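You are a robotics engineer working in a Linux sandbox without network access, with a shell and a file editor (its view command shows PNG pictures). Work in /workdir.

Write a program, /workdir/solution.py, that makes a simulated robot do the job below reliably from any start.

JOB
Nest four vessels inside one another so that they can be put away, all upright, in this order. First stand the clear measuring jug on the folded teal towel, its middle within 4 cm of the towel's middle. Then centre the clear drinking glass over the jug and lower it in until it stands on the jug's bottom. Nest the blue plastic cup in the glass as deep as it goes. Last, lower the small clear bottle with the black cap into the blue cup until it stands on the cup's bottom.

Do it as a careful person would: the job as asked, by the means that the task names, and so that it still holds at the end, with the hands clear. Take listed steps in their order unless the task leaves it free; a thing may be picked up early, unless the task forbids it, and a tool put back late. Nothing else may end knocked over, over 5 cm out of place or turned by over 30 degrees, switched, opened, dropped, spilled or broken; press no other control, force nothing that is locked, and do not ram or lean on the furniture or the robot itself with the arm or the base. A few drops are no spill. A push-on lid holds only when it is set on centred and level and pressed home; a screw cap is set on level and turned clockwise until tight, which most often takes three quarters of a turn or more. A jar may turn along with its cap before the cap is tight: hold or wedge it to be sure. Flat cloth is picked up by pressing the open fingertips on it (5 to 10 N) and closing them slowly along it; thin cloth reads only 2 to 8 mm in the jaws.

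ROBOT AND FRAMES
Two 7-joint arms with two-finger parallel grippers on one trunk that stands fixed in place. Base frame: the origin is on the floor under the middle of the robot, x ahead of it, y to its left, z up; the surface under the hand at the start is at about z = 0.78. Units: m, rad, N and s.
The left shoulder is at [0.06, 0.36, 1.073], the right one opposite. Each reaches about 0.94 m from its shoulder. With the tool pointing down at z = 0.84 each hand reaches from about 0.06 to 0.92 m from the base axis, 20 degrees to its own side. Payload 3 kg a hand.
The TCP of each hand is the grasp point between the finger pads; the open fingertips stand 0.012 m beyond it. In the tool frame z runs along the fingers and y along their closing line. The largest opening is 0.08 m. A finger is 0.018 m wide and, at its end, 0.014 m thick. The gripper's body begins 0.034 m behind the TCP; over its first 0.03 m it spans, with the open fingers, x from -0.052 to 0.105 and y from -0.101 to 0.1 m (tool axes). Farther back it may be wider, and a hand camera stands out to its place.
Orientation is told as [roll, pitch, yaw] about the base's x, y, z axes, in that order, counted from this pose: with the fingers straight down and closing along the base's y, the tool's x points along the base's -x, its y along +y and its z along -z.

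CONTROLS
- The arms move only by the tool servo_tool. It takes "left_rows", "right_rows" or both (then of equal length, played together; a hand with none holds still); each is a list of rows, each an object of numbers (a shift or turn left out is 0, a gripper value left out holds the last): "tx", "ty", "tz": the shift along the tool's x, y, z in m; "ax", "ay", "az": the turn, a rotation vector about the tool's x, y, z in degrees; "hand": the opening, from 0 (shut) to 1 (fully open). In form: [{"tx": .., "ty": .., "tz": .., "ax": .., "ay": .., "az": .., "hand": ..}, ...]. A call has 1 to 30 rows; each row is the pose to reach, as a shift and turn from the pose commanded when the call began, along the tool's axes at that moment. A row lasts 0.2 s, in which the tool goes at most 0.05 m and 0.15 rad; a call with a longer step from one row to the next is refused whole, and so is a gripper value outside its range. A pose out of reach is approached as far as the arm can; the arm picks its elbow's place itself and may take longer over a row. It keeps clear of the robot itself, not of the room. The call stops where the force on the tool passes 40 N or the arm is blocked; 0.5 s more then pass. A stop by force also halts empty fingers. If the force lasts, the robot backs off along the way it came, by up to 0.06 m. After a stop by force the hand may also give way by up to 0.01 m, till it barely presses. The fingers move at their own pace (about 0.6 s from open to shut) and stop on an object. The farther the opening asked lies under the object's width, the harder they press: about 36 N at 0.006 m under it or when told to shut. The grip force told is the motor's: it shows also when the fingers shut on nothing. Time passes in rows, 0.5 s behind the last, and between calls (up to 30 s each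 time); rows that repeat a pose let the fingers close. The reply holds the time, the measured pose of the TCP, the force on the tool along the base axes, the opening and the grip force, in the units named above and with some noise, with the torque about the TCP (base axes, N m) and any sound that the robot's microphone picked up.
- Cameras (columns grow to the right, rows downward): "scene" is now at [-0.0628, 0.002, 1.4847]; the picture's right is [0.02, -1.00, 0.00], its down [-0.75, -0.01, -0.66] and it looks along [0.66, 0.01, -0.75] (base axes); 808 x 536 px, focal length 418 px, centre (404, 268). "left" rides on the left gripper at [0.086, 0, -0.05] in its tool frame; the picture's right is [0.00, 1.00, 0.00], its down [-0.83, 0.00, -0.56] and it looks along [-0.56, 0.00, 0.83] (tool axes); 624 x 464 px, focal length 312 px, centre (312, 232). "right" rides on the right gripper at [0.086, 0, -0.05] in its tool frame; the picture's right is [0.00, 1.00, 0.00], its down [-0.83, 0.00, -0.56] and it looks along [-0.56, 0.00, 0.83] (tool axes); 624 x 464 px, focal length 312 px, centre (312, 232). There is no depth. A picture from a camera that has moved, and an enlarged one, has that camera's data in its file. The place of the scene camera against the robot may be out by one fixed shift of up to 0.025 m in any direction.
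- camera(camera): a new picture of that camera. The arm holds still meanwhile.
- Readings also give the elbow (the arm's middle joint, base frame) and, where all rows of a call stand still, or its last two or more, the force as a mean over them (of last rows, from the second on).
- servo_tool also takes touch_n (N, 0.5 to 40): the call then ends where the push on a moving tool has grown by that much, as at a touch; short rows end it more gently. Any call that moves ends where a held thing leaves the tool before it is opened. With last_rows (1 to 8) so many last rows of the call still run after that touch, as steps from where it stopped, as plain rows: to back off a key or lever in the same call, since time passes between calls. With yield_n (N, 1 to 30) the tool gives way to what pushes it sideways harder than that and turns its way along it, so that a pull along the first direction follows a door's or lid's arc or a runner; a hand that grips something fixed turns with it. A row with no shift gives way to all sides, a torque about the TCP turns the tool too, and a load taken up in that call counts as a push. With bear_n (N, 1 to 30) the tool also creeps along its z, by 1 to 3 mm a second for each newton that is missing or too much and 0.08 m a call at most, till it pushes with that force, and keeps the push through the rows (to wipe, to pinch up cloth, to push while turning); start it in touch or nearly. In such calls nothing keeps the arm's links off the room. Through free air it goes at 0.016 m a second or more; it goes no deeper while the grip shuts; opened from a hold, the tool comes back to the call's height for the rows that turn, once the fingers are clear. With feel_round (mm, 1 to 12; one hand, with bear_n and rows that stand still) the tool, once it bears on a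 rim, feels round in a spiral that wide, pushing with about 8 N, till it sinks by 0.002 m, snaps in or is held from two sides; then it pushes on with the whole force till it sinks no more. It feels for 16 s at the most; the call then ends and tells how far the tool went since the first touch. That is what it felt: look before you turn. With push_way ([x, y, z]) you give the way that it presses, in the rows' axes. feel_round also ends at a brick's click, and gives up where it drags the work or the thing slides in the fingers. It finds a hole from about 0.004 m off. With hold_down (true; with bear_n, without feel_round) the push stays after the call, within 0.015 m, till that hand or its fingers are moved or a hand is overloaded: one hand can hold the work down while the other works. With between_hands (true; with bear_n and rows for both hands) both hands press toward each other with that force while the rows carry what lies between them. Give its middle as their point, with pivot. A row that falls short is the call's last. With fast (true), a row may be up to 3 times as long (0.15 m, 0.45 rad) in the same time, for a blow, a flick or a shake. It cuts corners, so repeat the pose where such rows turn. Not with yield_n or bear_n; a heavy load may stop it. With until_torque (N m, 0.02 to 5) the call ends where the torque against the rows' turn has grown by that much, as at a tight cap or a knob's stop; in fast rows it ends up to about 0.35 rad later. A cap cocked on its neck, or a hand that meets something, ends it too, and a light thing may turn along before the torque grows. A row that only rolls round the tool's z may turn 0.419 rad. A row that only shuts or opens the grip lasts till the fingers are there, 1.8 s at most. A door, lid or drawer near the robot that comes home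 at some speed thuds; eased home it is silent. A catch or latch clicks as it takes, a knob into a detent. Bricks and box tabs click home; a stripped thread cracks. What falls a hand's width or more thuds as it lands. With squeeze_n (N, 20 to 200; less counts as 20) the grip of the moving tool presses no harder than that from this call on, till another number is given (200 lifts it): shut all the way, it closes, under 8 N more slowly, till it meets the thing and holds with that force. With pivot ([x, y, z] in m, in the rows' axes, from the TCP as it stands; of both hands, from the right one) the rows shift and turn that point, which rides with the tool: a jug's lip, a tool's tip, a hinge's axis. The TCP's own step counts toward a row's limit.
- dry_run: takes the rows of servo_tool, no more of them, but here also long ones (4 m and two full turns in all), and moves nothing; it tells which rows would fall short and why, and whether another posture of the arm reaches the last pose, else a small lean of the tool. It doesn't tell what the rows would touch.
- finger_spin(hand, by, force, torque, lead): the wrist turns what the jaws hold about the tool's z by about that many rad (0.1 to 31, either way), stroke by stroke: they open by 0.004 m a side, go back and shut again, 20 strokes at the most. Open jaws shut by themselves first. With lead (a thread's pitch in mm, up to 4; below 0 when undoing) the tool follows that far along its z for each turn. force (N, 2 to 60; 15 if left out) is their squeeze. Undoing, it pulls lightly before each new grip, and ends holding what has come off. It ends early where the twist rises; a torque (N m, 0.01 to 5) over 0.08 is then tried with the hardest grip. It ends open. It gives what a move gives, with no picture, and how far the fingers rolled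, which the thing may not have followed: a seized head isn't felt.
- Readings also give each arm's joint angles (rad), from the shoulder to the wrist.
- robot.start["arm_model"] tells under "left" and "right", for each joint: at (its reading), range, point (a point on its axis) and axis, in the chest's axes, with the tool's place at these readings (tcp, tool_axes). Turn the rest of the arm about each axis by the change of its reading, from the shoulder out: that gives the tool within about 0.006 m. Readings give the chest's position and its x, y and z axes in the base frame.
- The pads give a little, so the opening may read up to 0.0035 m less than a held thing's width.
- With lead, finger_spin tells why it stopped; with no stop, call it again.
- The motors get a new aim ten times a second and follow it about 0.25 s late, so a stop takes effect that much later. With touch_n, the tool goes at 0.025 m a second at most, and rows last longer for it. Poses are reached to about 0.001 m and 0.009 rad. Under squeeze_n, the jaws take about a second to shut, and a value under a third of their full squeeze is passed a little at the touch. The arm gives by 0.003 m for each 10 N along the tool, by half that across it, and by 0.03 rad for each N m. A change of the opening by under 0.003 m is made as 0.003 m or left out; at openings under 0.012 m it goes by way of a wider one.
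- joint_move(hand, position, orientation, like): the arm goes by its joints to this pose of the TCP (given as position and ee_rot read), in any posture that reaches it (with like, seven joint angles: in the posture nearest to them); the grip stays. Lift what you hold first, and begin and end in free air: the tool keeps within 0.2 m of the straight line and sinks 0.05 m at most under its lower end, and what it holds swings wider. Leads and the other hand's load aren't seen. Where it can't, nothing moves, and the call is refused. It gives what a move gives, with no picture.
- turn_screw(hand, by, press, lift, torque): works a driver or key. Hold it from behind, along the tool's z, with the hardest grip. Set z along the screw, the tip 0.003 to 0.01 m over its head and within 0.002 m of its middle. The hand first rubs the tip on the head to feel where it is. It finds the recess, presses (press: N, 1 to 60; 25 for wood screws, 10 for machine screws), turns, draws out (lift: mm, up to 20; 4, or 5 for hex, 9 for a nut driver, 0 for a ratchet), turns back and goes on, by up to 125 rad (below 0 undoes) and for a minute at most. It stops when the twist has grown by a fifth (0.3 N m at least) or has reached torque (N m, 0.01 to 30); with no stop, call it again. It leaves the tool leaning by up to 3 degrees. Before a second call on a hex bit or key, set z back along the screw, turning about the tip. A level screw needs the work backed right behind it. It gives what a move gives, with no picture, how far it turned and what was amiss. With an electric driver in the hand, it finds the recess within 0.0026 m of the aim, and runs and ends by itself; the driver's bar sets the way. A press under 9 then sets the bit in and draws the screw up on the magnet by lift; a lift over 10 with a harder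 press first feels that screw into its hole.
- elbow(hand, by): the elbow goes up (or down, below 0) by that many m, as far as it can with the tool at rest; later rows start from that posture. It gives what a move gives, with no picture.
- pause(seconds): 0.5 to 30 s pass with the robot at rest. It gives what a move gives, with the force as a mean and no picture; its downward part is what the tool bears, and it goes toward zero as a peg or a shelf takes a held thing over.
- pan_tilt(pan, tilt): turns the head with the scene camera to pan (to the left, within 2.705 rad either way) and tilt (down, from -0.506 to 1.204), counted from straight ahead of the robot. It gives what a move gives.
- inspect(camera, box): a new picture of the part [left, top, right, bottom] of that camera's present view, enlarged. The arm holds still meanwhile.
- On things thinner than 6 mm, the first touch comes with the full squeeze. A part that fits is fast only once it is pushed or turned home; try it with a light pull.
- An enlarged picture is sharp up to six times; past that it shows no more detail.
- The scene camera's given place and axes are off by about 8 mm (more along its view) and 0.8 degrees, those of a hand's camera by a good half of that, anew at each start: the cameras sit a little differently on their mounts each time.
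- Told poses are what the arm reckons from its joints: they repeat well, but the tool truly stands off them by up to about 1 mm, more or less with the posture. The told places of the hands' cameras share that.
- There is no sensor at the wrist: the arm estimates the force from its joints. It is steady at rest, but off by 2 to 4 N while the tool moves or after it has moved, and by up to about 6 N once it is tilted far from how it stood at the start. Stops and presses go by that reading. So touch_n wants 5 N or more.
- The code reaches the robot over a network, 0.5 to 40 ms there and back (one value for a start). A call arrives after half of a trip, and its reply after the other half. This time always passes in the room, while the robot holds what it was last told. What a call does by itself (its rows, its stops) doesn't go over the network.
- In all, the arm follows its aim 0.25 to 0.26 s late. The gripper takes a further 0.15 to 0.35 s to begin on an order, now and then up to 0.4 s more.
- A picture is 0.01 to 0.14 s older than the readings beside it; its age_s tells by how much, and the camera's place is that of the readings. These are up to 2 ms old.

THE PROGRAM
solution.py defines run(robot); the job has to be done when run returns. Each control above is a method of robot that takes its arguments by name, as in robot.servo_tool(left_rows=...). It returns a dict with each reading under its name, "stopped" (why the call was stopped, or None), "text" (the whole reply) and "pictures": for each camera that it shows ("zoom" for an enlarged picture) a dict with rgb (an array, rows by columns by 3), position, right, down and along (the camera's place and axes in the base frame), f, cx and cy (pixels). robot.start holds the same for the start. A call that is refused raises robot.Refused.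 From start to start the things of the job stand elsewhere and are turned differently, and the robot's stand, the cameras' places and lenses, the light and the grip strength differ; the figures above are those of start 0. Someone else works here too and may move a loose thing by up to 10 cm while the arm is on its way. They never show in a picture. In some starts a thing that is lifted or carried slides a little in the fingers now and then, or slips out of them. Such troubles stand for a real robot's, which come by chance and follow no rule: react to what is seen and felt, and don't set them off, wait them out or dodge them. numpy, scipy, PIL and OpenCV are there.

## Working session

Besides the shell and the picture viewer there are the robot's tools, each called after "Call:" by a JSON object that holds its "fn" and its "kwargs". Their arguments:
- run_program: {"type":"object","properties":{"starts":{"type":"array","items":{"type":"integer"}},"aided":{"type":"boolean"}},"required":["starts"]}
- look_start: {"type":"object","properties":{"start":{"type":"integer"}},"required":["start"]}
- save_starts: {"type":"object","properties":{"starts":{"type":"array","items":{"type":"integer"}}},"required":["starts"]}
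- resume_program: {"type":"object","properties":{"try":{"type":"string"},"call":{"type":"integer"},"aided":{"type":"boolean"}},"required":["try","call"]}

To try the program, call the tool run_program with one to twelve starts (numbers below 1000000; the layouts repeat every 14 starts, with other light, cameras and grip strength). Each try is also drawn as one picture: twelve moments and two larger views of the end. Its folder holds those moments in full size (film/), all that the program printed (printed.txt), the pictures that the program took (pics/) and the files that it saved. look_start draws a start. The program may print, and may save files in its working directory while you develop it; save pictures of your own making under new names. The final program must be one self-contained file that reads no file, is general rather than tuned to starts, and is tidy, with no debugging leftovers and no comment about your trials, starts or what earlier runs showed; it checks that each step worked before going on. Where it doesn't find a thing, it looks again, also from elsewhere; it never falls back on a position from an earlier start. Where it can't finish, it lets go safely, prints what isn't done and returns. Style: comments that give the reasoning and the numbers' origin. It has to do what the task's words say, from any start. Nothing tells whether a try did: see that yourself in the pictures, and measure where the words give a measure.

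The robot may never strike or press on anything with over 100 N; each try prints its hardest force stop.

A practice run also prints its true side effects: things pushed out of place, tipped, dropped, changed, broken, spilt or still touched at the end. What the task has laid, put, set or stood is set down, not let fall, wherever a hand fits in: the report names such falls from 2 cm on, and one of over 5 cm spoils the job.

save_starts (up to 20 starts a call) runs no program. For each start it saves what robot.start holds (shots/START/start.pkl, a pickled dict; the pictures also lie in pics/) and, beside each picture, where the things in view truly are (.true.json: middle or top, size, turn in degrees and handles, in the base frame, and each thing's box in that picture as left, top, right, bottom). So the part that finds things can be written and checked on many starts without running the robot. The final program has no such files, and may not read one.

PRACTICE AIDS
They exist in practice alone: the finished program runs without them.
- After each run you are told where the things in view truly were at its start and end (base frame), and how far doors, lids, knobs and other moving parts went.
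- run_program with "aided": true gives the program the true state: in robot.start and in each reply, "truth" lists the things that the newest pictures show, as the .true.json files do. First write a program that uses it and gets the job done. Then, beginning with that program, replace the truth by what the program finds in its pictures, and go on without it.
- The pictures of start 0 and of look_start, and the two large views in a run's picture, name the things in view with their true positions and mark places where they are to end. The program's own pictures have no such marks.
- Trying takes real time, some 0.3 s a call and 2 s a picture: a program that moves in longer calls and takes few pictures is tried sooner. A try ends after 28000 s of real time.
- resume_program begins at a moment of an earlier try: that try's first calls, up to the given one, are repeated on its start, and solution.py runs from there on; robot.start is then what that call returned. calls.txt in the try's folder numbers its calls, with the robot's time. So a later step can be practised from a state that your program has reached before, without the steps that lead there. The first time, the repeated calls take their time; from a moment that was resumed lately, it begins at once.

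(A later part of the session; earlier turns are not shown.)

```bash
cd /workdir && cat dev/part2.py && cat dev/shim.py dev/build.py
```

```text
# ------------------------------------------------------------------------------ motion

TIP = 0.012                         # the fingertips stand this far beyond the TCP
DOWN = np.diag([-1.0, 1.0, -1.0])   # the tool's axes at orientation [0, 0, 0]
TOUCH = 7.0                         # N: just above the 2 to 4 N error of a moving arm
# An empty hand travels with its tips 5 cm above the jug's rim on the towel.
TRAVEL = COUNTER + TOWEL_SIZE[2] + JUG.height + 0.05
# Turns of the hand about the vertical, away from facing outwards, the smallest first.
TWISTS = np.radians(sorted(range(-60, 61, 5), key=abs))


def pointing(heading, lean):
    """Tool axes: fingers down, leaning towards `heading` about their closing line."""
    return Rotation.from_euler("xyz", [0, -lean, heading]).as_matrix() @ DOWN


class Arm:
    """One arm with its gripper and camera."""

    def __init__(self, robot, side):
        self.robot, self.side = robot, side
        self.sign = 1 if side == "left" else -1
        self.shoulder = np.array([0.06, 0.36 * self.sign, 1.073])
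        self.camera = None
        self.read(robot.start)

    def read(self, reply):
        self.position = np.array(reply[self.side + "_position"])
        self.axes = Rotation.from_euler("xyz", reply[self.side + "_ee_rot"]).as_matrix() @ DOWN
        self.tips = self.position + TIP * self.axes[:, 2]
        self.opening = reply[self.side + "_width"]

    def heading(self, point, twist=0.0):
        return bearing(self.shoulder, point) + twist

    def reaches(self, position, axes):
        """Whether the wrist stays in reach. By the arm model it lies 0.207 m behind the TCP
        and 0.088 m off the tool's axis, and the stretched arm ends just beyond 0.712 m."""
        wrist = position - 0.207 * axes[:, 2] - self.shoulder
        along = wrist @ axes[:, 2]
        return np.hypot(along, np.linalg.norm(wrist - along * axes[:, 2]) - 0.088) < 0.712

    def pose(self, point, twist=0.0, lean=0.0, above=0.0):
        """TCP position, axes and lean that put the fingertips `above` over `point`.

        Where that is out of reach, hand and load lean further outwards about `point`.
        """
        heading = self.heading(point, twist)
        for more in np.radians(np.arange(0, 35, 0.5)):
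            axes = pointing(heading, lean + more)
            position = point - above * pointing(heading, more)[:, 2] - TIP * axes[:, 2]
            if self.reaches(position, axes):
                break
        return position, axes, lean + more

    def go(self, point, twist=0.0, lean=0.0, above=0.0, step=0.04, touch=None):
        """Move straight to that pose, `step` a row. Returns why it stopped, or None."""
        position, axes, _ = self.pose(point, twist, lean, above)
        shift = self.axes.T @ (position - self.position)
        rotation = Rotation.from_matrix(self.axes.T @ axes).as_rotvec()
        needed = max(np.linalg.norm(shift) / step, np.linalg.norm(rotation) / 0.14)
        count = int(np.clip(np.ceil(needed), 1, 30))
        whole = dict(zip(("tx", "ty", "tz", "ax", "ay", "az"), np.r_[shift, np.degrees(rotation)]))
        rows = [{key: float(value * (k + 1) / count) for key, value in whole.items()}
                for k in range(count)]
        return self.servo(rows, **({"touch_n": touch} if touch else {}))

    def servo(self, rows, **options):
        reply = self.robot.servo_tool(**{self.side + "_rows": rows}, **options)
        self.read(reply)
        return reply["stopped"]

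    def fingers(self, opening):
        self.servo([{"hand": opening / FULLY_OPEN}])

    def rise(self):
        """Go straight up to the travelling height, keeping the hand's twist and lean."""
        twist = np.arctan2(-self.axes[0, 1], self.axes[1, 1]) - self.heading(self.tips)
        lean = np.arcsin(-self.axes[2, 0])
        for z, step in ((self.tips[2] + 0.03, 0.01), (TRAVEL, 0.03)):
            if self.tips[2] < TRAVEL - 0.01:
                self.go(at_height(self.tips, min(z, TRAVEL)), twist, lean, step=step)

    def travel(self, point):
        """Take the empty hand there over everything, and open it to clear the camera's view."""
        self.rise()
        if self.go(at_height(point, max(point[2], TRAVEL))):
            raise Unfinished(f"the {self.side} arm was stopped on its way")
        if self.opening < FULLY_OPEN - 0.002:
            self.fingers(FULLY_OPEN)

    def park(self):
        self.travel(np.array([0.55, 0.42 * self.sign, 1.18]))

    def picture(self):
        return self.robot.camera(camera=self.side)["pictures"][self.side]

    def look(self, point=None):
        if point is not None:
            self.travel(point)
        return View(self.picture(), self.camera)


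class Lost(Exception):
    """The vessel has slipped out of the fingers."""


class Hindered(Exception):
    """The vessel is still held, but cannot be set down where it should be."""


class Load:
    """A vessel in a hand. Its places are those of the middle of its bottom."""

    def __init__(self, arm, vessel, place, twist, lean):
        self.arm, self.vessel, self.place, self.twist, self.lean = arm, vessel, place, twist, lean
        self.hang = vessel.height - vessel.depth

    def is_held(self):
        """Without the vessel the fingers run on to the opening asked for."""
        return self.vessel.held[0] < self.arm.opening < self.vessel.held[1]

    def over(self, floor):
        return self.arm.tips[2] - self.hang - floor[2]

    def go(self, place, step, touch=None):
        stopped = self.arm.go(place, self.twist, self.lean, self.hang, step, touch)
        if not self.is_held():
            raise Lost
        self.place = place
        return stopped

    def carry(self, place, twist):
        """Straight up to the height of `place`, then across."""
        for target, self.twist in ((at_height(self.place, place[2]), self.twist), (place, twist)):
            stopped = self.go(target, 0.03)
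            # A vessel that only slid in the fingers also ends the call; it can go on.
            if stopped and "left the tool" in stopped:
                stopped = self.go(target, 0.02)
            if stopped:
                self.place = self.arm.tips - UP * self.hang
                raise Hindered(f"the {self.vessel.name} met something on its way")

    def lower(self, floor):
        """Lower it by touch until it stands on `floor`.

        If it touches too early, a finger is most likely on a rim: the fit is tightest
        along the closing line, so it tries again a little to either side.
        """
        for nudge in (0, 0.0015, -0.0015, 0.003, -0.003, 0):
            aim = floor + nudge * self.arm.axes[:, 1]
            if self.over(floor) < 0.035:
                self.go(aim + UP * (self.over(floor) + 0.004), 0.004)
            if self.over(floor) < 0.04 or not self.go(aim + UP * 0.034, 0.01, TOUCH):
                self.go(aim - UP * 0.008, 0.003, TOUCH)
            if self.over(floor) < self.vessel.gap:
                return
            if self.over(floor) >= 0.035:
                self.go(aim + UP * (self.over(floor) + 0.004), 0.004)
        # If it has slid in the fingers, it hangs lower by up to the grip's depth.
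        if self.over(floor) > self.vessel.gap + min(self.vessel.depth, 0.02):
            raise Hindered(f"the {self.vessel.name} did not go down far enough")

    def release(self):
        """Let go and draw the fingers together, so that they cannot wedge and lift anything."""
        if self.vessel is BOTTLE:
            ajar = self.arm.opening + 0.004
            self.arm.fingers(ajar)
            # In the cup the cap sinks away below the tips; elsewhere it stays between them.
            if self.place[2] > COUNTER + 0.03:
                self.arm.fingers(0.02)
                if self.is_held():
                    self.arm.fingers(ajar)
        else:
            self.arm.fingers(0.02)
        self.arm.rise()


# --------------------------------------------------------------------------------- job

def clears_jug(heading, handle, margin=0):
    """Whether a hand over the jug has neither handle nor spout under its camera, which hangs
    on the side towards the robot and dips below the rim when the hand leans."""
    return 20 + margin <= degrees_between(heading, handle) <= 140 - margin


class Job:
    """What is known about the things, and the steps that nest them."""

    # Fingertip x and z of the rows of places from which the counter is searched.
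    LOOKOUTS = ((0.62, 1.16), (0.52, 1.22), (0.70, 1.12))

    def __init__(self, robot):
        self.arms = [Arm(robot, "left"), Arm(robot, "right")]
        self.tops = {}          # middle of each vessel's top, as last seen
        self.towel = None       # middle of the towel's top
        self.handle = 0.0       # direction of the jug's handle
        self.nester = None      # the arm on the side of the glass, which watches the nest
        self.standing = 0       # how many vessels, in order, were seen to stand as asked
        self.load = None

    def arm_at(self, point):
        """The arm on that side, with the other one out of its way."""
        nearer, other = sorted(self.arms, key=lambda arm: apart(arm.shoulder, point))
        if self.in_nest(point):
            return self.use(self.nester)
        return self.use(nearer)

    def use(self, arm):
        for other in self.arms:
            if other is not arm and other.tips[1] * other.sign < 0.4:
                other.park()
        return arm

    def in_nest(self, top):
        return self.standing > 0 and apart(top, self.tops[JUG]) < JUG.cone[1]

    def survey(self, vessels):
        """Search the whole counter for these vessels and the towel."""
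        middle, reach = np.array([0.75, 0.0, COUNTER]), (0.25, 0.7)
        missing = list(vessels)
        for x, z in self.LOOKOUTS:
            views = []
            for arm in self.arms:
                pictures = []
                for y in (0.2, 0.35, 0.5):
                    arm.travel(np.array([x, y * arm.sign, z]))
                    pictures.append(arm.picture())
                if arm.camera is None:
                    arm.camera = camera_error(pictures)
                if arm.camera is not None:
                    views += [View(picture, arm.camera) for picture in pictures]
            if any(arm.camera is None for arm in self.arms):
                continue
            for vessel in list(missing):
                top = locate(views, vessel, middle + UP * vessel.height, reach)
                if top is not None:
                    self.tops[vessel] = top
                    missing.remove(vessel)
            if self.towel is None:
                self.towel = locate_towel(views, middle, reach)
            if not missing and self.towel is not None:
                return
        raise Unfinished(f"the {missing[0].name} was not found upright" if missing
                         else "the towel was not found")

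    def floor_for(self, vessel):
        """Where the middle of the vessel's bottom belongs."""
        if vessel is not JUG:
            outer = ORDER[ORDER.index(vessel) - 1]
            return self.tops[outer] + UP * (outer.floor - outer.height)
        # A far towel makes the hand lean. Of the 4 cm allowed, 1.7 go towards the nesting
        # arm, 0.7 to the doubt whether the handle counts for the jug's middle, and the
        # rest is left for the towel's uneven outline.
        inwards = np.clip(apart(self.towel, self.nester.shoulder) - 0.77, 0, 0.017)
        return (self.towel - inwards * toward(self.nester.heading(self.towel))
                - (HANDLE_OUT - SPOUT_OUT) / 4 * toward(self.handle))

    def twists_for(self, arm, vessel, top):
        """The hand's twist for taking the vessel and for setting it down."""
        if vessel is JUG:
            # No finger may spread into the spout, and the jug is turned for the nesting hand.
            take = next(t for t in TWISTS if clears_jug(arm.heading(top, t), self.handle)
                        and abs(degrees_between(arm.heading(top, t), self.handle) - 90) >= 20)
            carried = self.handle - arm.heading(top, take) + arm.heading(self.towel)
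            return take, next(t for t in TWISTS
                              if clears_jug(self.nester.heading(self.towel), carried + t, 5))
        jug = self.tops[JUG]
        parts = np.array([jug, jug + (HANDLE_OUT - HANDLE_OVAL[0]) * toward(self.handle)])

        def room(twist):
            """From the gripper's body (as given, 3 cm more for leaning) to jug and handle."""
            xy = ((parts - top) @ pointing(arm.heading(top, twist), 0))[:, :2]
            outside = xy - np.clip(xy, [-0.052, -0.101], [0.135, 0.101])
            return min(0.015, *(np.linalg.norm(outside, axis=1) - [SPOUT_OUT, HANDLE_OVAL[0]]))

        put = next(t for t in TWISTS if clears_jug(arm.heading(jug, t), self.handle))
        return put if self.in_nest(top) else max(TWISTS, key=room), put

    def take(self, vessel):
        """Grip the vessel. Returns the load and the twist for setting it down.

        It may be moved meanwhile, so it is seen from above, from close by and with the
        fingers at it, and the approach begins anew whenever two sightings disagree.
        """
        for _ in range(8):
            known = self.tops[vessel]
            arm = self.arm_at(known)
            above = arm.look(known + UP * 0.11)
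            top = locate([above], vessel, known, 0.13)
            if top is None:
                self.survey([vessel])
                continue
            self.tops[vessel] = top
            if apart(top, known) > 0.02:
                continue
            if vessel is JUG:
                # From straight above, a handle that points at the robot is out of the picture.
                aside = arm.look(top + UP * 0.16 - 0.1 * toward(arm.heading(top, 0.8)))
                self.handle = handle_direction([above, aside], top)
            twist, end_twist = self.twists_for(arm, vessel, top)
            # One lean serves both ends, so that the vessel is upright at both.
            end = self.floor_for(vessel) + UP * (vessel.height - vessel.depth + 0.02)
            lean = max(arm.pose(top + UP * (0.01 - vessel.depth), twist)[2], arm.pose(end, end_twist)[2])

            arm.go(top + UP * 0.045, twist, lean)
            top = locate([arm.look()], vessel, top, 0.02)
            if top is None or apart(top, self.tops[vessel]) > 0.006:
                continue
            self.tops[vessel] = top
            arm.fingers(vessel.free)
            arm.go(top + UP * 0.012, twist, lean, step=0.02)
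            arm.go(top - UP * vessel.depth, twist, lean, step=0.01, touch=TOUCH + 2)
            if arm.tips[2] > top[2] - vessel.depth + 0.004:
                continue
            still = locate([arm.look()], vessel, top, 0.02, hidden=0.3)
            if still is None or apart(still, top) > 0.008:
                continue
            arm.fingers(vessel.grip)
            self.load = Load(arm, vessel, top - UP * vessel.height, twist, lean)
            if self.load.is_held():
                return self.load, end_twist
            self.load = None
            arm.fingers(vessel.free)
        raise Unfinished(f"the {vessel.name} could not be gripped")

    def move(self, vessel):
        """Fetch the vessel and set it where it belongs, or else back where it stood."""
        load, twist = self.take(vessel)
        origin, first_twist, arm = load.place, load.twist, load.arm
        if vessel is JUG:
            self.handle += arm.heading(self.towel, twist) - arm.heading(origin, first_twist)
        floor = self.floor_for(vessel)
        # High enough to clear the towel or the jug's rim even after sliding in the fingers.
        height = self.towel[2] + (0.035 if vessel is JUG else JUG.height + 0.022)
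        try:
            try:
                load.carry(at_height(floor, height), twist)
                self.confirm_target(vessel, arm.look())
                load.lower(floor)
                self.tops[vessel] = floor + UP * vessel.height
            except Hindered as why:
                print(f"Putting it back: {why}.")
                load.carry(at_height(origin, height), first_twist)
                load.lower(origin)
            load.release()
        except Lost:
            print(f"The {vessel.name} slipped out of the fingers.")
            arm.fingers(vessel.free)
        self.load = None
        return floor

    def confirm_target(self, vessel, view):
        """With the load over it, see that the towel or the nest is still in its place."""
        if vessel is JUG:
            now = locate_towel([view], self.towel, 0.12)
            if now is None or apart(now, self.towel) > 0.02:
                self.towel = None
                raise Hindered("the towel is not seen where it lay")
        else:
            now = locate([view], JUG, self.tops[JUG], 0.015, hidden=0.1)
            if now is None or apart(now, self.tops[JUG]) > 0.005:
                raise Hindered("the jug is not seen where it stood")

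    def review(self, vessel, floor):
        """Measure the nest up to this vessel, and count how many stand as asked."""
        if self.towel is None:
            self.survey([])
        arm, self.standing = self.use(self.nester), 0
        jug = floor + UP * JUG.height if vessel is JUG else self.tops[JUG]
        for reach in (0.02, 0.13, 0.02):
            views = [arm.look(jug + UP * 0.045)]
            views.append(arm.look(jug + UP * 0.1 - 0.03 * toward(arm.heading(jug, 0.8))))
            found = locate(views, JUG, jug, reach)
            if found is not None and apart(found, jug) < 0.03:
                break
            if found is not None:
                jug = found
        else:
            if vessel is JUG:
                return
            raise Unfinished("the jug is no longer seen on the towel")
        self.tops[JUG], self.handle = found, handle_direction(views, found)
        if vessel is JUG:
            towel = locate_towel(views, self.towel, 0.12)
            if towel is not None and apart(towel, self.towel) > 0.02:
                self.towel = towel
        if self.jug_off_middle() > 0.032 and vessel is JUG:
            return
        self.standing = 1
        for inner in ORDER[1:ORDER.index(vessel) + 1]:
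            seat = self.floor_for(inner) + UP * inner.height
            top = locate(views, inner, seat, 0.025, rise=0.02)
            if top is None:
                return
            # Too high by less than this, a vessel cannot be told from one that stands.
            if top[2] > seat[2] + 0.007:
                self.tops[inner] = top
                return
            # With its height known, the nearer view alone gives the place most exactly.
            near = locate(views[:1], inner, at_height(top, seat[2]), 0.006, hidden=0.3)
            self.tops[inner] = at_height(top, seat[2]) if near is None else near
            if inner is vessel and apart(self.tops[inner], seat) > 0.01:
                return
            self.standing += 1

    def jug_off_middle(self):
        """From the towel's middle to the jug's axis or to its middle with the handle."""
        axis = self.tops[JUG]
        with_handle = axis + (HANDLE_OUT - SPOUT_OUT) / 2 * toward(self.handle)
        return max(apart(axis, self.towel), apart(with_handle, self.towel))

    def work(self):
        self.survey(ORDER)
        self.nester = self.arm_at(self.tops[GLASS])
        for _ in range(3 * len(ORDER)):
            vessel = ORDER[self.standing]
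            self.review(vessel, self.move(vessel))
            if self.standing == len(ORDER):
                return
        raise Unfinished("too many attempts")

    def clear_hands(self):
        """Set down what is still held, straight below, and take both hands away."""
        if self.load:
            self.load.arm.go(at_height(self.load.place, COUNTER - 0.005), self.load.twist,
                             self.load.lean, self.load.hang, 0.005, TOUCH)
            self.load.release()
        for arm in self.arms:
            arm.park()


def run(robot):
    job = Job(robot)
    try:
        job.work()
    except (Unfinished, Hindered, robot.Refused) as why:
        print(f"Stopped: {why}.")
    try:
        job.clear_hands()
    except (Unfinished, robot.Refused) as why:
        print(f"The hands are not clear: {why}.")
    left = [vessel.name for vessel in ORDER[job.standing:]]
    if left:
        print("Not done: " + ", ".join(left) + " not in place.")
    elif job.jug_off_middle() > 0.04:
        print("Not done: the vessels are nested, but the jug is off the towel's middle.")
    else:
        print("Done: bottle in cup in glass in jug, on the towel.")

# ---- development logging ----
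_LOG = open('log.txt', 'w')
def _log(*a): print(*a, file=_LOG, flush=True)
_f = lambda v: np.round(v, 4).tolist() if v is not None else None
_servo, _go, _locate, _towel, _handle, _cam, _pic = Arm.servo, Arm.go, locate, locate_towel, handle_direction, camera_error, Arm.picture
def _s(self, rows, **o):
    reply = self.robot.servo_tool(**{self.side + "_rows": rows}, **o); self.read(reply); self._r = reply
    if 'tx' not in rows[0]: _log(self.side, 'fingers', round(rows[0]['hand'] * 0.08, 4), '->', self.opening, 'F', reply[self.side + '_contact_force'], 't', reply['t'], reply['stopped'] or '')
    return reply['stopped']
def _g(self, point, twist=0.0, lean=0.0, above=0.0, step=0.04, touch=None):
    p, _, l = self.pose(point, twist, lean, above); st = _go(self, point, twist, lean, above, step, touch)
    _log(self.side, 'go', _f(point), 'tw %.0f lean %.1f/%.1f' % tuple(np.degrees([twist, lean, l])), 'err', np.round((self.position - p) * 1e3, 1).tolist(), 'tipz %.4f' % self.tips[2], 'w', self.opening, 'F', self._r[self.side + '_contact_force'], 't', self._r['t'], (st or '')[17:75])
    return st
def locate(views, vessel, around, reach, rise=0.0, hidden=0.0):
    r = _locate(views, vessel, around, reach, rise, hidden); _log('   see', vessel.name, len(views), reach, _f(r), 'score %.2f' % LAST[0]); return r
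def locate_towel(*a):
    r = _towel(*a); _log('   see towel', _f(r), 'score %.2f' % LAST[0]); return r
def handle_direction(*a):
    r = _handle(*a); _log('   handle %.0f' % np.degrees(r)); return r
def camera_error(p):
    r = _cam(p); _log('   camera', _f(r)); return r
def _p(self):
    _log('   picture', self.side); return _pic(self)
Arm.servo, Arm.go, Arm.picture = _s, _g, _p
import sys,re
p1=open('dev/part1.py').read(); p2=open('dev/part2.py').read()
if 'final' in sys.argv:
    p1=''.join(l for l in p1.splitlines(True) if 'LAST' not in l); src=p1+p2
else: src=p1+p2+open('dev/shim.py').read()
open('solution.py','w').write(src); compile(src,'s','exec')
```

```bash
cd /workdir && ls runs | tail -8 && tail -n 75 runs/009_start19/log.txt | cut -c1-210; cat runs/009_start19/printed.txt
```

```text
008_start0
008_start10
008_start13
008_start4
008_start7
009_start14
009_start19
009_start26
right go [0.7323, -0.0065, 0.9705] tw 0 lean -0.2/-0.2 err [0.1, 0.8, 0.4] tipz 0.9709 w 0.0153 F [-1.3, -0.5, 1.6] t 219.1 
right go [0.7323, -0.0057, 1.03] tw 0 lean -0.2/-0.2 err [-0.1, -0.3, 0.0] tipz 1.0300 w 0.0153 F [-0.2, -0.3, 2.0] t 220.1 
right go [0.7325, -0.0065, 1.06] tw 0 lean 0.0/0.0 err [-0.2, 0.7, -0.4] tipz 1.0596 w 0.0153 F [-0.5, 0.4, 1.8] t 220.8 
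right fingers 0.08 -> 0.0796 F [-0.9, -1.0, 2.8] t 222.5 
   picture right
   see cup 1 0.13 [0.7294, -0.0083, 0.95] score 0.90
right go [0.7294, -0.0083, 0.995] tw 0 lean 0.0/0.0 err [0.1, -0.6, 0.2] tipz 0.9952 w 0.0796 F [-0.9, -0.4, 1.8] t 223.6 
   picture right
   see cup 1 0.02 [0.7322, -0.0065, 0.95] score 0.83
right fingers 0.015 -> 0.0148 F [0.1, -0.5, 1.7] t 225.3 
right go [0.7322, -0.0065, 0.962] tw 0 lean 0.0/0.0 err [0.2, -0.1, 0.8] tipz 0.9628 w 0.0148 F [-2.5, -0.4, 2.5] t 226.2 
right go [0.7322, -0.0065, 0.941] tw 0 lean 0.0/0.0 err [-0.8, -0.2, -1.5] tipz 0.9395 w 0.0148 F [-0.3, 0.2, 2.1] t 227.6 
   picture right
   see cup 1 0.02 None score 0.25
right go [0.7313, -0.0067, 0.9695] tw -0 lean -0.3/-0.3 err [0.6, 1.0, 0.6] tipz 0.9701 w 0.0148 F [0.1, 0.3, 1.2] t 229.0 
right go [0.7319, -0.0057, 1.03] tw -0 lean -0.3/-0.3 err [0.3, -0.5, -0.2] tipz 1.0298 w 0.0148 F [0.0, 0.9, 1.5] t 229.9 
right go [0.7322, -0.0065, 1.06] tw 0 lean 0.0/0.0 err [-0.2, 0.1, -0.4] tipz 1.0596 w 0.0148 F [1.2, 0.1, 0.7] t 230.7 
right fingers 0.08 -> 0.0796 F [-0.1, -0.3, 1.4] t 232.4 
   picture right
   see cup 1 0.13 [0.7294, -0.0081, 0.95] score 0.89
right go [0.7294, -0.0081, 0.995] tw 0 lean 0.0/0.0 err [-0.7, -1.0, -0.8] tipz 0.9942 w 0.0796 F [0.0, 0.2, 2.9] t 233.5 
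   picture right
   see cup 1 0.02 [0.7334, -0.0061, 0.95] score 0.81
right fingers 0.015 -> 0.0153 F [-0.1, -0.4, 2.2] t 235.1 
right go [0.7334, -0.0061, 0.962] tw 0 lean 0.0/0.0 err [0.0, -0.1, 0.9] tipz 0.9629 w 0.0153 F [0.3, 0.9, 1.6] t 236.1 
right go [0.7334, -0.0061, 0.941] tw 0 lean 0.0/0.0 err [0.2, 0.1, -1.0] tipz 0.9400 w 0.0153 F [-0.1, 0.5, 2.8] t 237.5 
   picture right
   see cup 1 0.02 None score 0.28
right go [0.7336, -0.006, 0.97] tw 0 lean -0.1/-0.1 err [0.1, 0.6, 0.6] tipz 0.9706 w 0.0153 F [-0.7, 0.4, 1.4] t 238.9 
right go [0.7337, -0.0054, 1.03] tw 0 lean -0.1/-0.1 err [-0.7, -0.3, -0.6] tipz 1.0294 w 0.0153 F [0.8, 0.5, 1.9] t 239.8 
right go [0.7334, -0.0061, 1.06] tw 0 lean 0.0/0.0 err [-0.5, -0.6, -0.3] tipz 1.0597 w 0.0153 F [-1.2, 0.5, 3.2] t 240.6 
right fingers 0.08 -> 0.08 F [-1.0, 0.1, 2.2] t 242.2 
   picture right
   see cup 1 0.13 [0.7292, -0.0081, 0.95] score 0.90
right go [0.7292, -0.0081, 0.995] tw 0 lean 0.0/0.0 err [-0.1, -0.2, -0.7] tipz 0.9943 w 0.08 F [-1.2, 0.0, 1.6] t 243.3 
   picture right
   see cup 1 0.02 [0.7317, -0.0068, 0.95] score 0.82
right fingers 0.015 -> 0.0152 F [-1.3, 0.1, 2.0] t 244.7 
right go [0.7317, -0.0068, 0.962] tw 0 lean 0.0/0.0 err [-0.2, 0.2, 1.0] tipz 0.9630 w 0.0152 F [0.1, -1.2, 2.6] t 245.6 
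right go [0.7317, -0.0068, 0.941] tw 0 lean 0.0/0.0 err [0.2, -0.4, -1.3] tipz 0.9397 w 0.0152 F [-0.3, 0.4, 2.3] t 247.0 
   picture right
   see cup 1 0.02 None score 0.18
right go [0.7319, -0.0072, 0.9697] tw -0 lean -0.1/-0.1 err [0.2, -0.1, 0.0] tipz 0.9697 w 0.0152 F [0.5, -1.4, 0.8] t 248.4 
right go [0.7321, -0.0073, 1.03] tw -0 lean -0.1/-0.1 err [-0.2, -0.4, 0.3] tipz 1.0303 w 0.0152 F [-0.8, 0.6, 3.0] t 249.6 
right go [0.7317, -0.0068, 1.06] tw 0 lean 0.0/0.0 err [0.1, -0.2, -0.7] tipz 1.0593 w 0.0152 F [0.0, 0.1, 2.0] t 250.3 
right fingers 0.08 -> 0.0796 F [-0.1, 0.1, 2.0] t 251.6 
   picture right
   see cup 1 0.13 [0.7297, -0.0081, 0.95] score 0.90
right go [0.7297, -0.0081, 0.995] tw 0 lean 0.0/0.0 err [0.2, 0.0, 1.0] tipz 0.9960 w 0.0796 F [-0.4, 2.1, 1.8] t 252.8 
   picture right
   see cup 1 0.02 [0.7326, -0.0069, 0.95] score 0.86
right fingers 0.015 -> 0.0155 F [-0.6, 0.3, 1.5] t 254.2 
right go [0.7326, -0.0069, 0.962] tw 0 lean 0.0/0.0 err [-0.6, 0.9, -0.2] tipz 0.9618 w 0.0155 F [-0.7, -0.1, 1.7] t 255.1 
right go [0.7326, -0.0069, 0.941] tw 0 lean 0.0/0.0 err [0.2, -0.0, 0.2] tipz 0.9412 w 0.0155 F [-0.9, -0.9, 2.2] t 256.5 
   picture right
   see cup 1 0.02 None score 0.26
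right go [0.7328, -0.0069, 0.9712] tw -0 lean -0.1/-0.1 err [0.3, -0.7, -0.1] tipz 0.9711 w 0.0155 F [-0.2, 1.0, 2.4] t 257.9 
right go [0.7331, -0.0076, 1.03] tw -0 lean -0.1/-0.1 err [-0.2, -0.0, -0.3] tipz 1.0297 w 0.0155 F [0.0, 1.2, 2.0] t 258.8 
right go [0.7326, -0.0069, 1.06] tw 0 lean 0.0/0.0 err [-0.5, 0.2, -0.6] tipz 1.0594 w 0.0155 F [0.7, 0.2, 1.8] t 259.5 
right fingers 0.08 -> 0.0798 F [-1.0, -0.5, 1.8] t 261.1 
   picture right
   see cup 1 0.13 [0.7293, -0.0081, 0.95] score 0.89
right go [0.7293, -0.0081, 0.995] tw 0 lean 0.0/0.0 err [-0.1, -0.6, 0.6] tipz 0.9956 w 0.0798 F [-0.6, 0.8, 1.6] t 262.2 
   picture right
   see cup 1 0.02 [0.7328, -0.0054, 0.95] score 0.84
right fingers 0.015 -> 0.0153 F [-0.1, 0.5, 1.8] t 263.8 
right go [0.7328, -0.0054, 0.962] tw 0 lean 0.0/0.0 err [-0.1, 0.6, 0.6] tipz 0.9626 w 0.0153 F [-0.6, 0.5, 2.1] t 264.7 
right go [0.7328, -0.0054, 0.941] tw 0 lean 0.0/0.0 err [-0.0, -0.6, -0.2] tipz 0.9408 w 0.0153 F [1.0, 0.7, 2.6] t 266.1 
   picture right
   see cup 1 0.02 None score 0.30
left go [0.55, 0.42, 1.18] tw 0 lean 0.0/0.0 err [0.6, -0.2, -0.7] tipz 1.1793 w 0.0797 F [0.3, 0.8, -0.2] t 266.9 
right go [0.7328, -0.006, 0.9708] tw -0 lean 0.3/0.3 err [0.4, -0.1, -0.3] tipz 0.9705 w 0.0153 F [-0.1, -0.1, 1.3] t 268.3 
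right go [0.7332, -0.0061, 1.03] tw -0 lean 0.3/0.3 err [-0.2, 0.5, 0.7] tipz 1.0307 w 0.0153 F [-1.4, 0.1, 0.3] t 269.2 
right go [0.55, -0.42, 1.18] tw 0 lean 0.0/0.0 err [0.7, -0.5, -1.2] tipz 1.1788 w 0.0153 F [-0.4, 0.2, 1.0] t 272.1 
right fingers 0.08 -> 0.0798 F [-1.3, -0.3, 1.4] t 273.7 
Stopped: the cup could not be gripped.
Not done: cup, bottle not in place.
```

```bash
cd /workdir && grep -n "see \|handle\|picture" runs/009_start26/log.txt | head -90 | cut -c1-200; cat runs/009_start26/printed.txt
```

```text
2:   picture left
4:   picture left
6:   picture left
9:   picture right
11:   picture right
13:   picture right
15:   see jug 6 (0.25, 0.7) [0.7071, 0.3728, 0.925] score 0.67
16:   see glass 6 (0.25, 0.7) [0.6504, -0.179, 0.91] score 0.75
17:   see cup 6 (0.25, 0.7) [0.7508, -0.4515, 0.88] score 0.99
18:   see bottle 6 (0.25, 0.7) [0.7111, -0.3491, 0.861] score 0.84
19:   see towel [0.7965, 0.0765, 0.835] score 0.89
21:   picture left
22:   see jug 1 0.13 [0.7067, 0.3726, 0.925] score 0.72
24:   picture left
25:   handle 215
27:   picture left
28:   see jug 1 0.02 [0.7065, 0.3729, 0.925] score 0.61
32:   picture left
33:   see jug 1 0.02 [0.7068, 0.3725, 0.925] score 0.74
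37:   picture left
38:   see towel [0.7965, 0.0765, 0.835] score 0.59
46:   picture right
48:   picture right
49:   see jug 2 0.02 [0.7911, 0.0677, 0.98] score 0.57
50:   handle 162
51:   see towel [0.7959, 0.0786, 0.835] score 0.57
53:   picture right
54:   see glass 1 0.13 [0.6508, -0.1791, 0.91] score 0.86
56:   picture right
57:   see glass 1 0.02 [0.6515, -0.1783, 0.91] score 0.73
61:   picture right
62:   see glass 1 0.02 [0.655, -0.1783, 0.91] score 0.46
66:   picture right
67:   see jug 1 0.015 [0.7943, 0.0682, 0.98] score 0.39
75:   picture right
77:   picture right
78:   see jug 2 0.02 [0.7911, 0.068, 0.98] score 0.53
79:   handle 162
80:   see glass 2 0.025 [0.7931, 0.0678, 0.97] score 0.73
81:   see glass 1 0.006 [0.7942, 0.0685, 0.969] score 0.69
83:   picture right
84:   see cup 1 0.13 [0.7495, -0.451, 0.88] score 0.97
86:   picture right
87:   see cup 1 0.02 [0.7495, -0.4513, 0.88] score 0.95
91:   picture right
92:   see cup 1 0.02 [0.7519, -0.4506, 0.88] score 0.55
96:   picture right
97:   see jug 1 0.015 None score 0.27
107:   picture right
109:   picture right
110:   see jug 2 0.02 [0.7911, 0.0681, 0.98] score 0.54
111:   handle 162
112:   see glass 2 0.025 [0.7933, 0.0684, 0.97] score 0.73
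113:   see glass 1 0.006 [0.7933, 0.0688, 0.969] score 0.69
114:   see cup 2 0.025 None score -0.00
116:   picture right
117:   see cup 1 0.13 [0.7403, -0.4475, 0.88] score 0.97
119:   picture right
120:   see cup 1 0.02 [0.7409, -0.4484, 0.88] score 0.96
124:   picture right
125:   see cup 1 0.02 [0.7418, -0.4481, 0.88] score 0.63
129:   picture right
130:   see jug 1 0.015 None score 0.27
140:   picture right
142:   picture right
143:   see jug 2 0.02 [0.7913, 0.0676, 0.98] score 0.54
144:   handle 162
145:   see glass 2 0.025 [0.7934, 0.0679, 0.9693] score 0.72
146:   see glass 1 0.006 [0.7933, 0.0684, 0.969] score 0.70
147:   see cup 2 0.025 None score -0.00
149:   picture right
150:   see cup 1 0.13 [0.7387, -0.4489, 0.88] score 0.97
152:   picture right
153:   see cup 1 0.02 [0.7393, -0.4494, 0.88] score 0.95
157:   picture right
158:   see cup 1 0.02 [0.7415, -0.4485, 0.88] score 0.58
162:   picture right
163:   see jug 1 0.015 None score 0.29
173:   picture right
175:   picture right
176:   see jug 2 0.02 [0.7908, 0.0676, 0.98] score 0.57
177:   handle 163
178:   see glass 2 0.025 [0.7926, 0.0674, 0.9693] score 0.71
179:   see glass 1 0.006 [0.7935, 0.068, 0.969] score 0.67
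180:   see cup 2 0.025 None score -0.00
182:   picture right
183:   see cup 1 0.13 [0.7403, -0.4488, 0.88] score 0.96
185:   picture right
186:   see cup 1 0.02 [0.7403, -0.4492, 0.88] score 0.95
190:   picture right
Putting it back: the jug is not seen where it stood.
Putting it back: the jug is not seen where it stood.
Putting it back: the jug is not seen where it stood.
Putting it back: the jug is not seen where it stood.
Putting it back: the jug is not seen where it stood.
Putting it back: the jug is not seen where it stood.
Putting it back: the jug is not seen where it stood.
Putting it back: the jug is not seen where it stood.
Putting it back: the jug is not seen where it stood.
Putting it back: the jug is not seen where it stood.
Stopped: too many attempts.
Not done: cup, bottle not in place.
```

```bash
cd /workdir && grep -n "see \|handle\|picture" runs/009_start19/log.txt | head -90 | cut -c1-200; ls runs/009_start19/pics | grep png | head -60 | tr '\n' ' '
```

```text
2:   picture left
4:   picture left
6:   picture left
9:   picture right
11:   picture right
13:   picture right
15:   see jug 6 (0.25, 0.7) [0.8412, 0.2864, 0.925] score 0.67
16:   see glass 6 (0.25, 0.7) [0.8044, -0.2064, 0.91] score 0.70
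17:   see cup 6 (0.25, 0.7) [0.8458, -0.4049, 0.88] score 0.96
18:   see bottle 6 (0.25, 0.7) [0.7094, -0.3502, 0.861] score 0.90
19:   see towel [0.7269, 0.0021, 0.835] score 0.87
21:   picture left
22:   see jug 1 0.13 [0.8383, 0.2857, 0.925] score 0.73
24:   picture left
25:   handle 170
27:   picture left
28:   see jug 1 0.02 [0.8389, 0.2853, 0.925] score 0.78
32:   picture left
33:   see jug 1 0.02 [0.8393, 0.2852, 0.925] score 0.71
37:   picture left
38:   see towel [0.7231, 0.0009, 0.835] score 0.63
46:   picture right
48:   picture right
49:   see jug 2 0.02 [0.73, -0.0078, 0.98] score 0.52
50:   handle 107
51:   see towel [0.7284, 0.0036, 0.835] score 0.74
53:   picture right
54:   see glass 1 0.13 [0.8039, -0.2046, 0.91] score 0.76
56:   picture right
57:   see glass 1 0.02 [0.8029, -0.2069, 0.91] score 0.75
61:   picture right
62:   see glass 1 0.02 [0.8069, -0.2065, 0.91] score 0.57
66:   picture right
67:   see jug 1 0.015 [0.7291, -0.0075, 0.98] score 0.61
75:   picture right
77:   picture right
78:   see jug 2 0.02 [0.7293, -0.0073, 0.98] score 0.59
79:   handle 107
80:   see glass 2 0.025 [0.7312, -0.0068, 0.9702] score 0.72
81:   see glass 1 0.006 [0.7316, -0.0067, 0.969] score 0.73
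83:   picture right
84:   see cup 1 0.13 [0.8447, -0.4035, 0.88] score 0.97
86:   picture right
87:   see cup 1 0.02 [0.8446, -0.4046, 0.88] score 0.94
91:   picture right
92:   see cup 1 0.02 [0.8474, -0.405, 0.88] score 0.69
96:   picture right
97:   see jug 1 0.015 [0.729, -0.0075, 0.98] score 0.59
105:   picture right
107:   picture right
108:   see jug 2 0.02 [0.7293, -0.0074, 0.98] score 0.60
109:   handle 107
110:   see glass 2 0.025 [0.7359, -0.0067, 0.9692] score 0.79
111:   see glass 1 0.006 [0.7365, -0.0075, 0.969] score 0.81
112:   see cup 2 0.025 [0.7362, -0.0067, 0.9483] score 0.90
113:   see cup 1 0.006 [0.7357, -0.0075, 0.95] score 0.90
115:   picture right
116:   see bottle 1 0.13 [0.7102, -0.3504, 0.861] score 0.93
118:   picture right
119:   see bottle 1 0.02 [0.7104, -0.3502, 0.861] score 0.93
123:   picture right
124:   see bottle 1 0.02 [0.7112, -0.3506, 0.861] score 0.84
128:   picture right
129:   see jug 1 0.015 [0.7294, -0.0075, 0.98] score 0.59
139:   picture right
142:   picture right
143:   see jug 2 0.02 [0.7295, -0.0072, 0.98] score 0.53
144:   handle 107
145:   see glass 2 0.025 None score 0.42
148:   picture right
149:   see glass 1 0.13 [0.7352, -0.0079, 0.969] score 0.57
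151:   picture right
152:   see glass 1 0.02 [0.7355, -0.0082, 0.969] score 0.52
156:   picture right
157:   see glass 1 0.02 [0.7355, -0.0085, 0.969] score 0.52
161:   picture right
162:   see jug 1 0.015 [0.7296, -0.0081, 0.98] score 0.57
170:   picture right
172:   picture right
173:   see jug 2 0.02 [0.7293, -0.0075, 0.98] score 0.60
174:   handle 107
175:   see glass 2 0.025 [0.7306, -0.0072, 0.9693] score 0.77
176:   see glass 1 0.006 [0.7306, -0.0078, 0.969] score 0.78
178:   picture right
179:   see cup 1 0.13 [0.7293, -0.0082, 0.95] score 0.90
181:   picture right
182:   see cup 1 0.02 [0.7328, -0.0061, 0.95] score 0.83
186:   picture right
187:   see cup 1 0.02 None score 0.28
192:   picture right
000_left.png 000_right.png 000_scene.png 002_left.png 004_left.png 006_left.png 009_right.png 011_right.png 013_right.png 016_left.png 018_left.png 020_left.png 025_left.png 030_left.png 040_right.png 043_right.png 045_right.png 047_right.png 052_right.png 057_right.png 067_right.png 070_right.png 072_right.png 074_right.png 079_right.png 085_right.png 095_right.png 097_right.png 100_right.png 102_right.png 106_right.png 111_right.png 123_right.png 127_right.png 130_right.png 132_right.png 137_right.png 141_right.png 150_right.png 153_right.png 155_right.png 157_right.png 161_right.png 167_right.png 169_right.png 173_right.png 178_right.png 181_right.png 185_right.png 190_right.png 192_right.png 197_right.png 202_right.png 204_right.png 209_right.png 214_right.png 216_right.png 220_right.png 226_right.png 228_right.png 
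```

```bash
cd /workdir && sed -n 56,106p runs/009_start26/log.txt | cut -c1-200; ls runs/009_start26/pics | grep png | head -40 | tr '\n' ' '; cat dev/mont.py
```

```text
   picture right
   see glass 1 0.02 [0.6515, -0.1783, 0.91] score 0.73
right fingers 0.015 -> 0.0148 F [1.7, 1.2, 0.7] t 56.7 
right go [0.6515, -0.1783, 0.922] tw 0 lean 15.0/15.0 err [0.3, -0.7, 0.5] tipz 0.9225 w 0.0148 F [1.0, 1.9, 0.5] t 57.6 
right go [0.6515, -0.1783, 0.894] tw 0 lean 15.0/15.0 err [0.4, -0.1, -1.0] tipz 0.8930 w 0.0148 F [-0.4, 2.3, -2.0] t 59.3 
   picture right
   see glass 1 0.02 [0.655, -0.1783, 0.91] score 0.46
right fingers 0.056 -> 0.0471 F [0.1, 2.7, 2.1] t 65.0 
right go [0.6515, -0.1783, 1.002] tw 0 lean 15.0/15.0 err [-0.8, 0.4, -3.2] tipz 1.1128 w 0.0502 F [0.1, 1.9, -5.0] t 67.1 
right go [0.7911, 0.0677, 1.002] tw 0 lean 15.0/20.5 err [0.3, -0.1, 0.4] tipz 1.1159 w 0.0504 F [0.4, 1.7, -3.2] t 69.6 
   picture right
   see jug 1 0.015 [0.7943, 0.0682, 0.98] score 0.39
right go [0.7911, 0.0677, 0.873] tw 0 lean 15.0/15.5 err [-0.9, 0.2, -0.5] tipz 0.9865 w 0.0507 F [-0.1, 1.8, -1.4] t 75.5 
right go [0.7911, 0.0677, 0.831] tw 0 lean 15.0/15.0 err [-0.1, -0.3, 10.9] tipz 0.9559 w 0.0507 F [1.9, 3.1, 1.3] t 78.7  (right hand): the force on the tool changed by as much as
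right fingers 0.02 -> 0.0198 F [0.8, 2.4, 2.1] t 80.1 
right go [0.7909, 0.0675, 0.9856] tw -0 lean 14.9/15.4 err [0.5, 0.6, -0.1] tipz 0.9855 w 0.0198 F [1.1, 2.4, -1.1] t 81.2 
right go [0.7913, 0.0681, 1.03] tw -0 lean 14.9/17.4 err [-0.6, -0.1, 0.2] tipz 1.0303 w 0.0198 F [1.5, 1.4, -0.9] t 82.2 
right go [0.7911, 0.0677, 1.03] tw 0 lean 0.0/17.5 err [-0.4, 0.6, 0.7] tipz 1.0306 w 0.0198 F [0.6, 2.1, 0.3] t 82.9 
right fingers 0.08 -> 0.0801 F [0.2, 1.0, 0.4] t 84.4 
   picture right
right go [0.784, 0.0385, 1.08] tw 0 lean 0.0/15.5 err [0.2, -0.9, -0.7] tipz 1.0794 w 0.0801 F [0.5, 3.5, -1.0] t 85.4 
   picture right
   see jug 2 0.02 [0.7911, 0.068, 0.98] score 0.53
   handle 162
   see glass 2 0.025 [0.7931, 0.0678, 0.97] score 0.73
   see glass 1 0.006 [0.7942, 0.0685, 0.969] score 0.69
right go [0.7508, -0.4515, 1.03] tw 0 lean 0.0/0.0 err [-2.3, 0.3, 2.3] tipz 1.0323 w 0.0801 F [-0.1, 0.6, 0.6] t 89.2 
   picture right
   see cup 1 0.13 [0.7495, -0.451, 0.88] score 0.97
right go [0.7495, -0.451, 0.925] tw 0 lean 15.5/15.5 err [0.0, -0.4, 0.1] tipz 0.9251 w 0.0801 F [0.3, 1.3, -0.1] t 90.6 
   picture right
   see cup 1 0.02 [0.7495, -0.4513, 0.88] score 0.95
right fingers 0.015 -> 0.0151 F [0.3, 1.9, -0.6] t 92.0 
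right go [0.7495, -0.4513, 0.892] tw 0 lean 15.5/15.5 err [0.4, 0.1, -0.9] tipz 0.8911 w 0.0151 F [1.2, 1.6, -1.6] t 93.0 
right go [0.7495, -0.4513, 0.871] tw 0 lean 15.5/15.5 err [0.3, -0.0, 0.2] tipz 0.8712 w 0.0151 F [-0.3, 1.8, -0.5] t 94.3 
   picture right
   see cup 1 0.02 [0.7519, -0.4506, 0.88] score 0.55
right fingers 0.042 -> 0.0369 F [-0.3, 1.6, -0.5] t 100.0 
right go [0.7495, -0.4513, 1.002] tw 0 lean 15.5/15.5 err [0.1, 0.2, -0.4] tipz 1.0926 w 0.0369 F [0.5, 2.3, -1.4] t 102.1 
right go [0.7942, 0.0685, 1.002] tw 0 lean 15.5/20.5 err [1.8, 0.3, 2.6] tipz 1.0953 w 0.0372 F [0.3, 1.4, -1.9] t 106.3 
   picture right
   see jug 1 0.015 None score 0.27
right go [0.7942, 0.0685, 1.002] tw 0 lean 15.5/20.5 err [0.4, -1.3, 0.4] tipz 1.0931 w 0.0372 F [-0.2, 0.8, -1.5] t 107.1 
right go [0.7495, -0.4513, 1.002] tw 0 lean 15.5/15.5 err [1.4, 0.4, -2.1] tipz 1.0909 w 0.0372 F [0.9, 1.9, -1.6] t 111.3 
right go [0.7495, -0.4513, 0.814] tw 0 lean 15.5/15.5 err [0.3, -0.6, 0.2] tipz 0.9052 w 0.0372 F [0.5, 1.9, -1.7] t 119.2 
right go [0.7495, -0.4513, 0.772] tw 0 lean 15.5/15.5 err [0.2, -1.0, 8.2] tipz 0.8712 w 0.0372 F [0.7, 0.7, -0.7] t 122.8  (right hand): the force on the tool changed by as much as
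right fingers 0.02 -> 0.02 F [1.0, 1.1, -0.6] t 124.8 
right go [0.7497, -0.4522, 0.9012] tw -0 lean 15.7/15.7 err [-0.3, 0.3, -0.5] tipz 0.9007 w 0.02 F [0.6, 1.0, -1.1] t 126.2 
right go [0.7494, -0.4519, 1.03] tw -0 lean 15.7/15.7 err [0.4, 0.0, 0.2] tipz 1.0302 w 0.02 F [0.4, 1.4, -2.6] t 127.7 
right go [0.7911, 0.068, 1.03] tw 0 lean 0.0/17.5 err [0.1, -0.7, 2.4] tipz 1.0324 w 0.02 F [0.3, 2.3, 0.3] t 130.8 
right fingers 0.08 -> 0.0796 F [-0.1, 0.2, 0.0] t 132.6 
000_left.png 000_right.png 000_scene.png 002_left.png 004_left.png 006_left.png 009_right.png 011_right.png 013_right.png 016_left.png 018_left.png 020_left.png 025_left.png 030_left.png 041_right.png 043_right.png 045_right.png 048_right.png 052_right.png 057_right.png 067_right.png 069_right.png 072_right.png 074_right.png 079_right.png 085_right.png 097_right.png 100_right.png 102_right.png 104_right.png 109_right.png 114_right.png 127_right.png 129_right.png 131_right.png 133_right.png 138_right.png 143_right.png 155_right.png 157_right.png import sys,cv2,numpy as np
out=sys.argv[1]; cols=int(sys.argv[2]); sc=float(sys.argv[3])
ims=[cv2.imread(f) for f in sys.argv[4:]]
H=max(i.shape[0] for i in ims); W=max(i.shape[1] for i in ims)
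g=[]
for i,f in zip(ims,sys.argv[4:]):
    c=np.zeros((H,W,3),np.uint8); c[:i.shape[0],:i.shape[1]]=i
    c=cv2.resize(c,None,fx=sc,fy=sc,interpolation=cv2.INTER_AREA if sc<1 else cv2.INTER_CUBIC)
    cv2.putText(c,f.split('/')[-1][:-4],(5,15),0,0.5,(0,0,255),1); g.append(c)
while len(g)%cols: g.append(np.zeros_like(g[0]))
cv2.imwrite(out,np.vstack([np.hstack(g[k:k+cols]) for k in range(0,len(g),cols)]))
```

```bash
cd /workdir && python3 dev/mont.py /tmp/m1.png 3 0.9 runs/009_start26/pics/{057,085,114}_right.png runs/009_start19/pics/{111,123,127}_right.png; sed -n 125,146p runs/009_start19/log.txt | cut -c1-200
```

```text
right fingers 0.0 -> 0.0316 F [-0.3, -0.9, 2.2] t 131.4 
right go [0.7104, -0.3502, 1.002] tw 0 lean 0.0/0.0 err [-0.9, -0.5, 0.0] tipz 1.0750 w 0.0316 F [0.0, 0.9, -0.4] t 133.5 
right go [0.7357, -0.0075, 1.002] tw 0 lean 0.0/0.0 err [1.0, -0.2, -1.2] tipz 1.0738 w 0.0316 F [0.1, 0.4, 0.2] t 137.2 
   picture right
   see jug 1 0.015 [0.7294, -0.0075, 0.98] score 0.59
right go [0.7357, -0.0075, 0.888] tw 0 lean 0.0/0.0 err [0.2, 0.8, 0.4] tipz 0.9614 w 0.0316 F [0.6, -0.2, 0.9] t 143.1 
right go [0.7357, -0.0075, 0.846] tw 0 lean 0.0/0.0 err [-0.0, 0.5, 20.2] tipz 0.9392 w 0.0316 F [-1.5, 0.0, 1.0] t 146.0  (right hand): the force on the tool changed by as much as
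right fingers 0.0356 -> 0.0319 F [-0.3, 0.2, 1.3] t 147.1 
right fingers 0.02 -> 0.0316 F [-0.4, 0.4, 1.3] t 148.2 
right fingers 0.0356 -> 0.0321 F [-0.1, 0.3, 2.2] t 149.5 
right go [0.7353, -0.0074, 0.9693] tw 0 lean -0.2/-0.2 err [-0.2, 0.0, -0.4] tipz 0.9689 w 0.0343 F [-2.1, -0.2, 0.9] t 150.8 
right go [0.7352, -0.0073, 1.03] tw 0 lean -0.2/-0.2 err [0.6, 0.5, 0.0] tipz 1.0300 w 0.0345 F [-0.7, 0.0, 0.1] t 151.9 
right go [0.7293, -0.0074, 1.03] tw 0 lean 0.0/0.0 err [-0.1, 0.1, 0.1] tipz 1.0301 w 0.0345 F [0.4, 0.2, 0.6] t 152.7 
right fingers 0.08 -> 0.0386 F [-1.3, 0.5, 1.8] t 158.2 
   picture right
right go [0.7208, -0.0362, 1.08] tw 0 lean 0.0/0.0 err [-0.8, -0.4, 0.1] tipz 1.0801 w 0.0387 F [-0.2, 0.7, -0.5] t 159.2 
right fingers 0.08 -> 0.0387 F [-1.1, -1.1, -0.5] t 159.9 
   picture right
   see jug 2 0.02 [0.7295, -0.0072, 0.98] score 0.53
   handle 107
   see glass 2 0.025 None score 0.42
right go [0.7365, -0.0075, 1.079] tw 0 lean 0.0/0.0 err [-0.5, 1.4, -1.1] tipz 1.0779 w 0.0387 F [-0.6, -0.6, -0.4] t 161.4 
```

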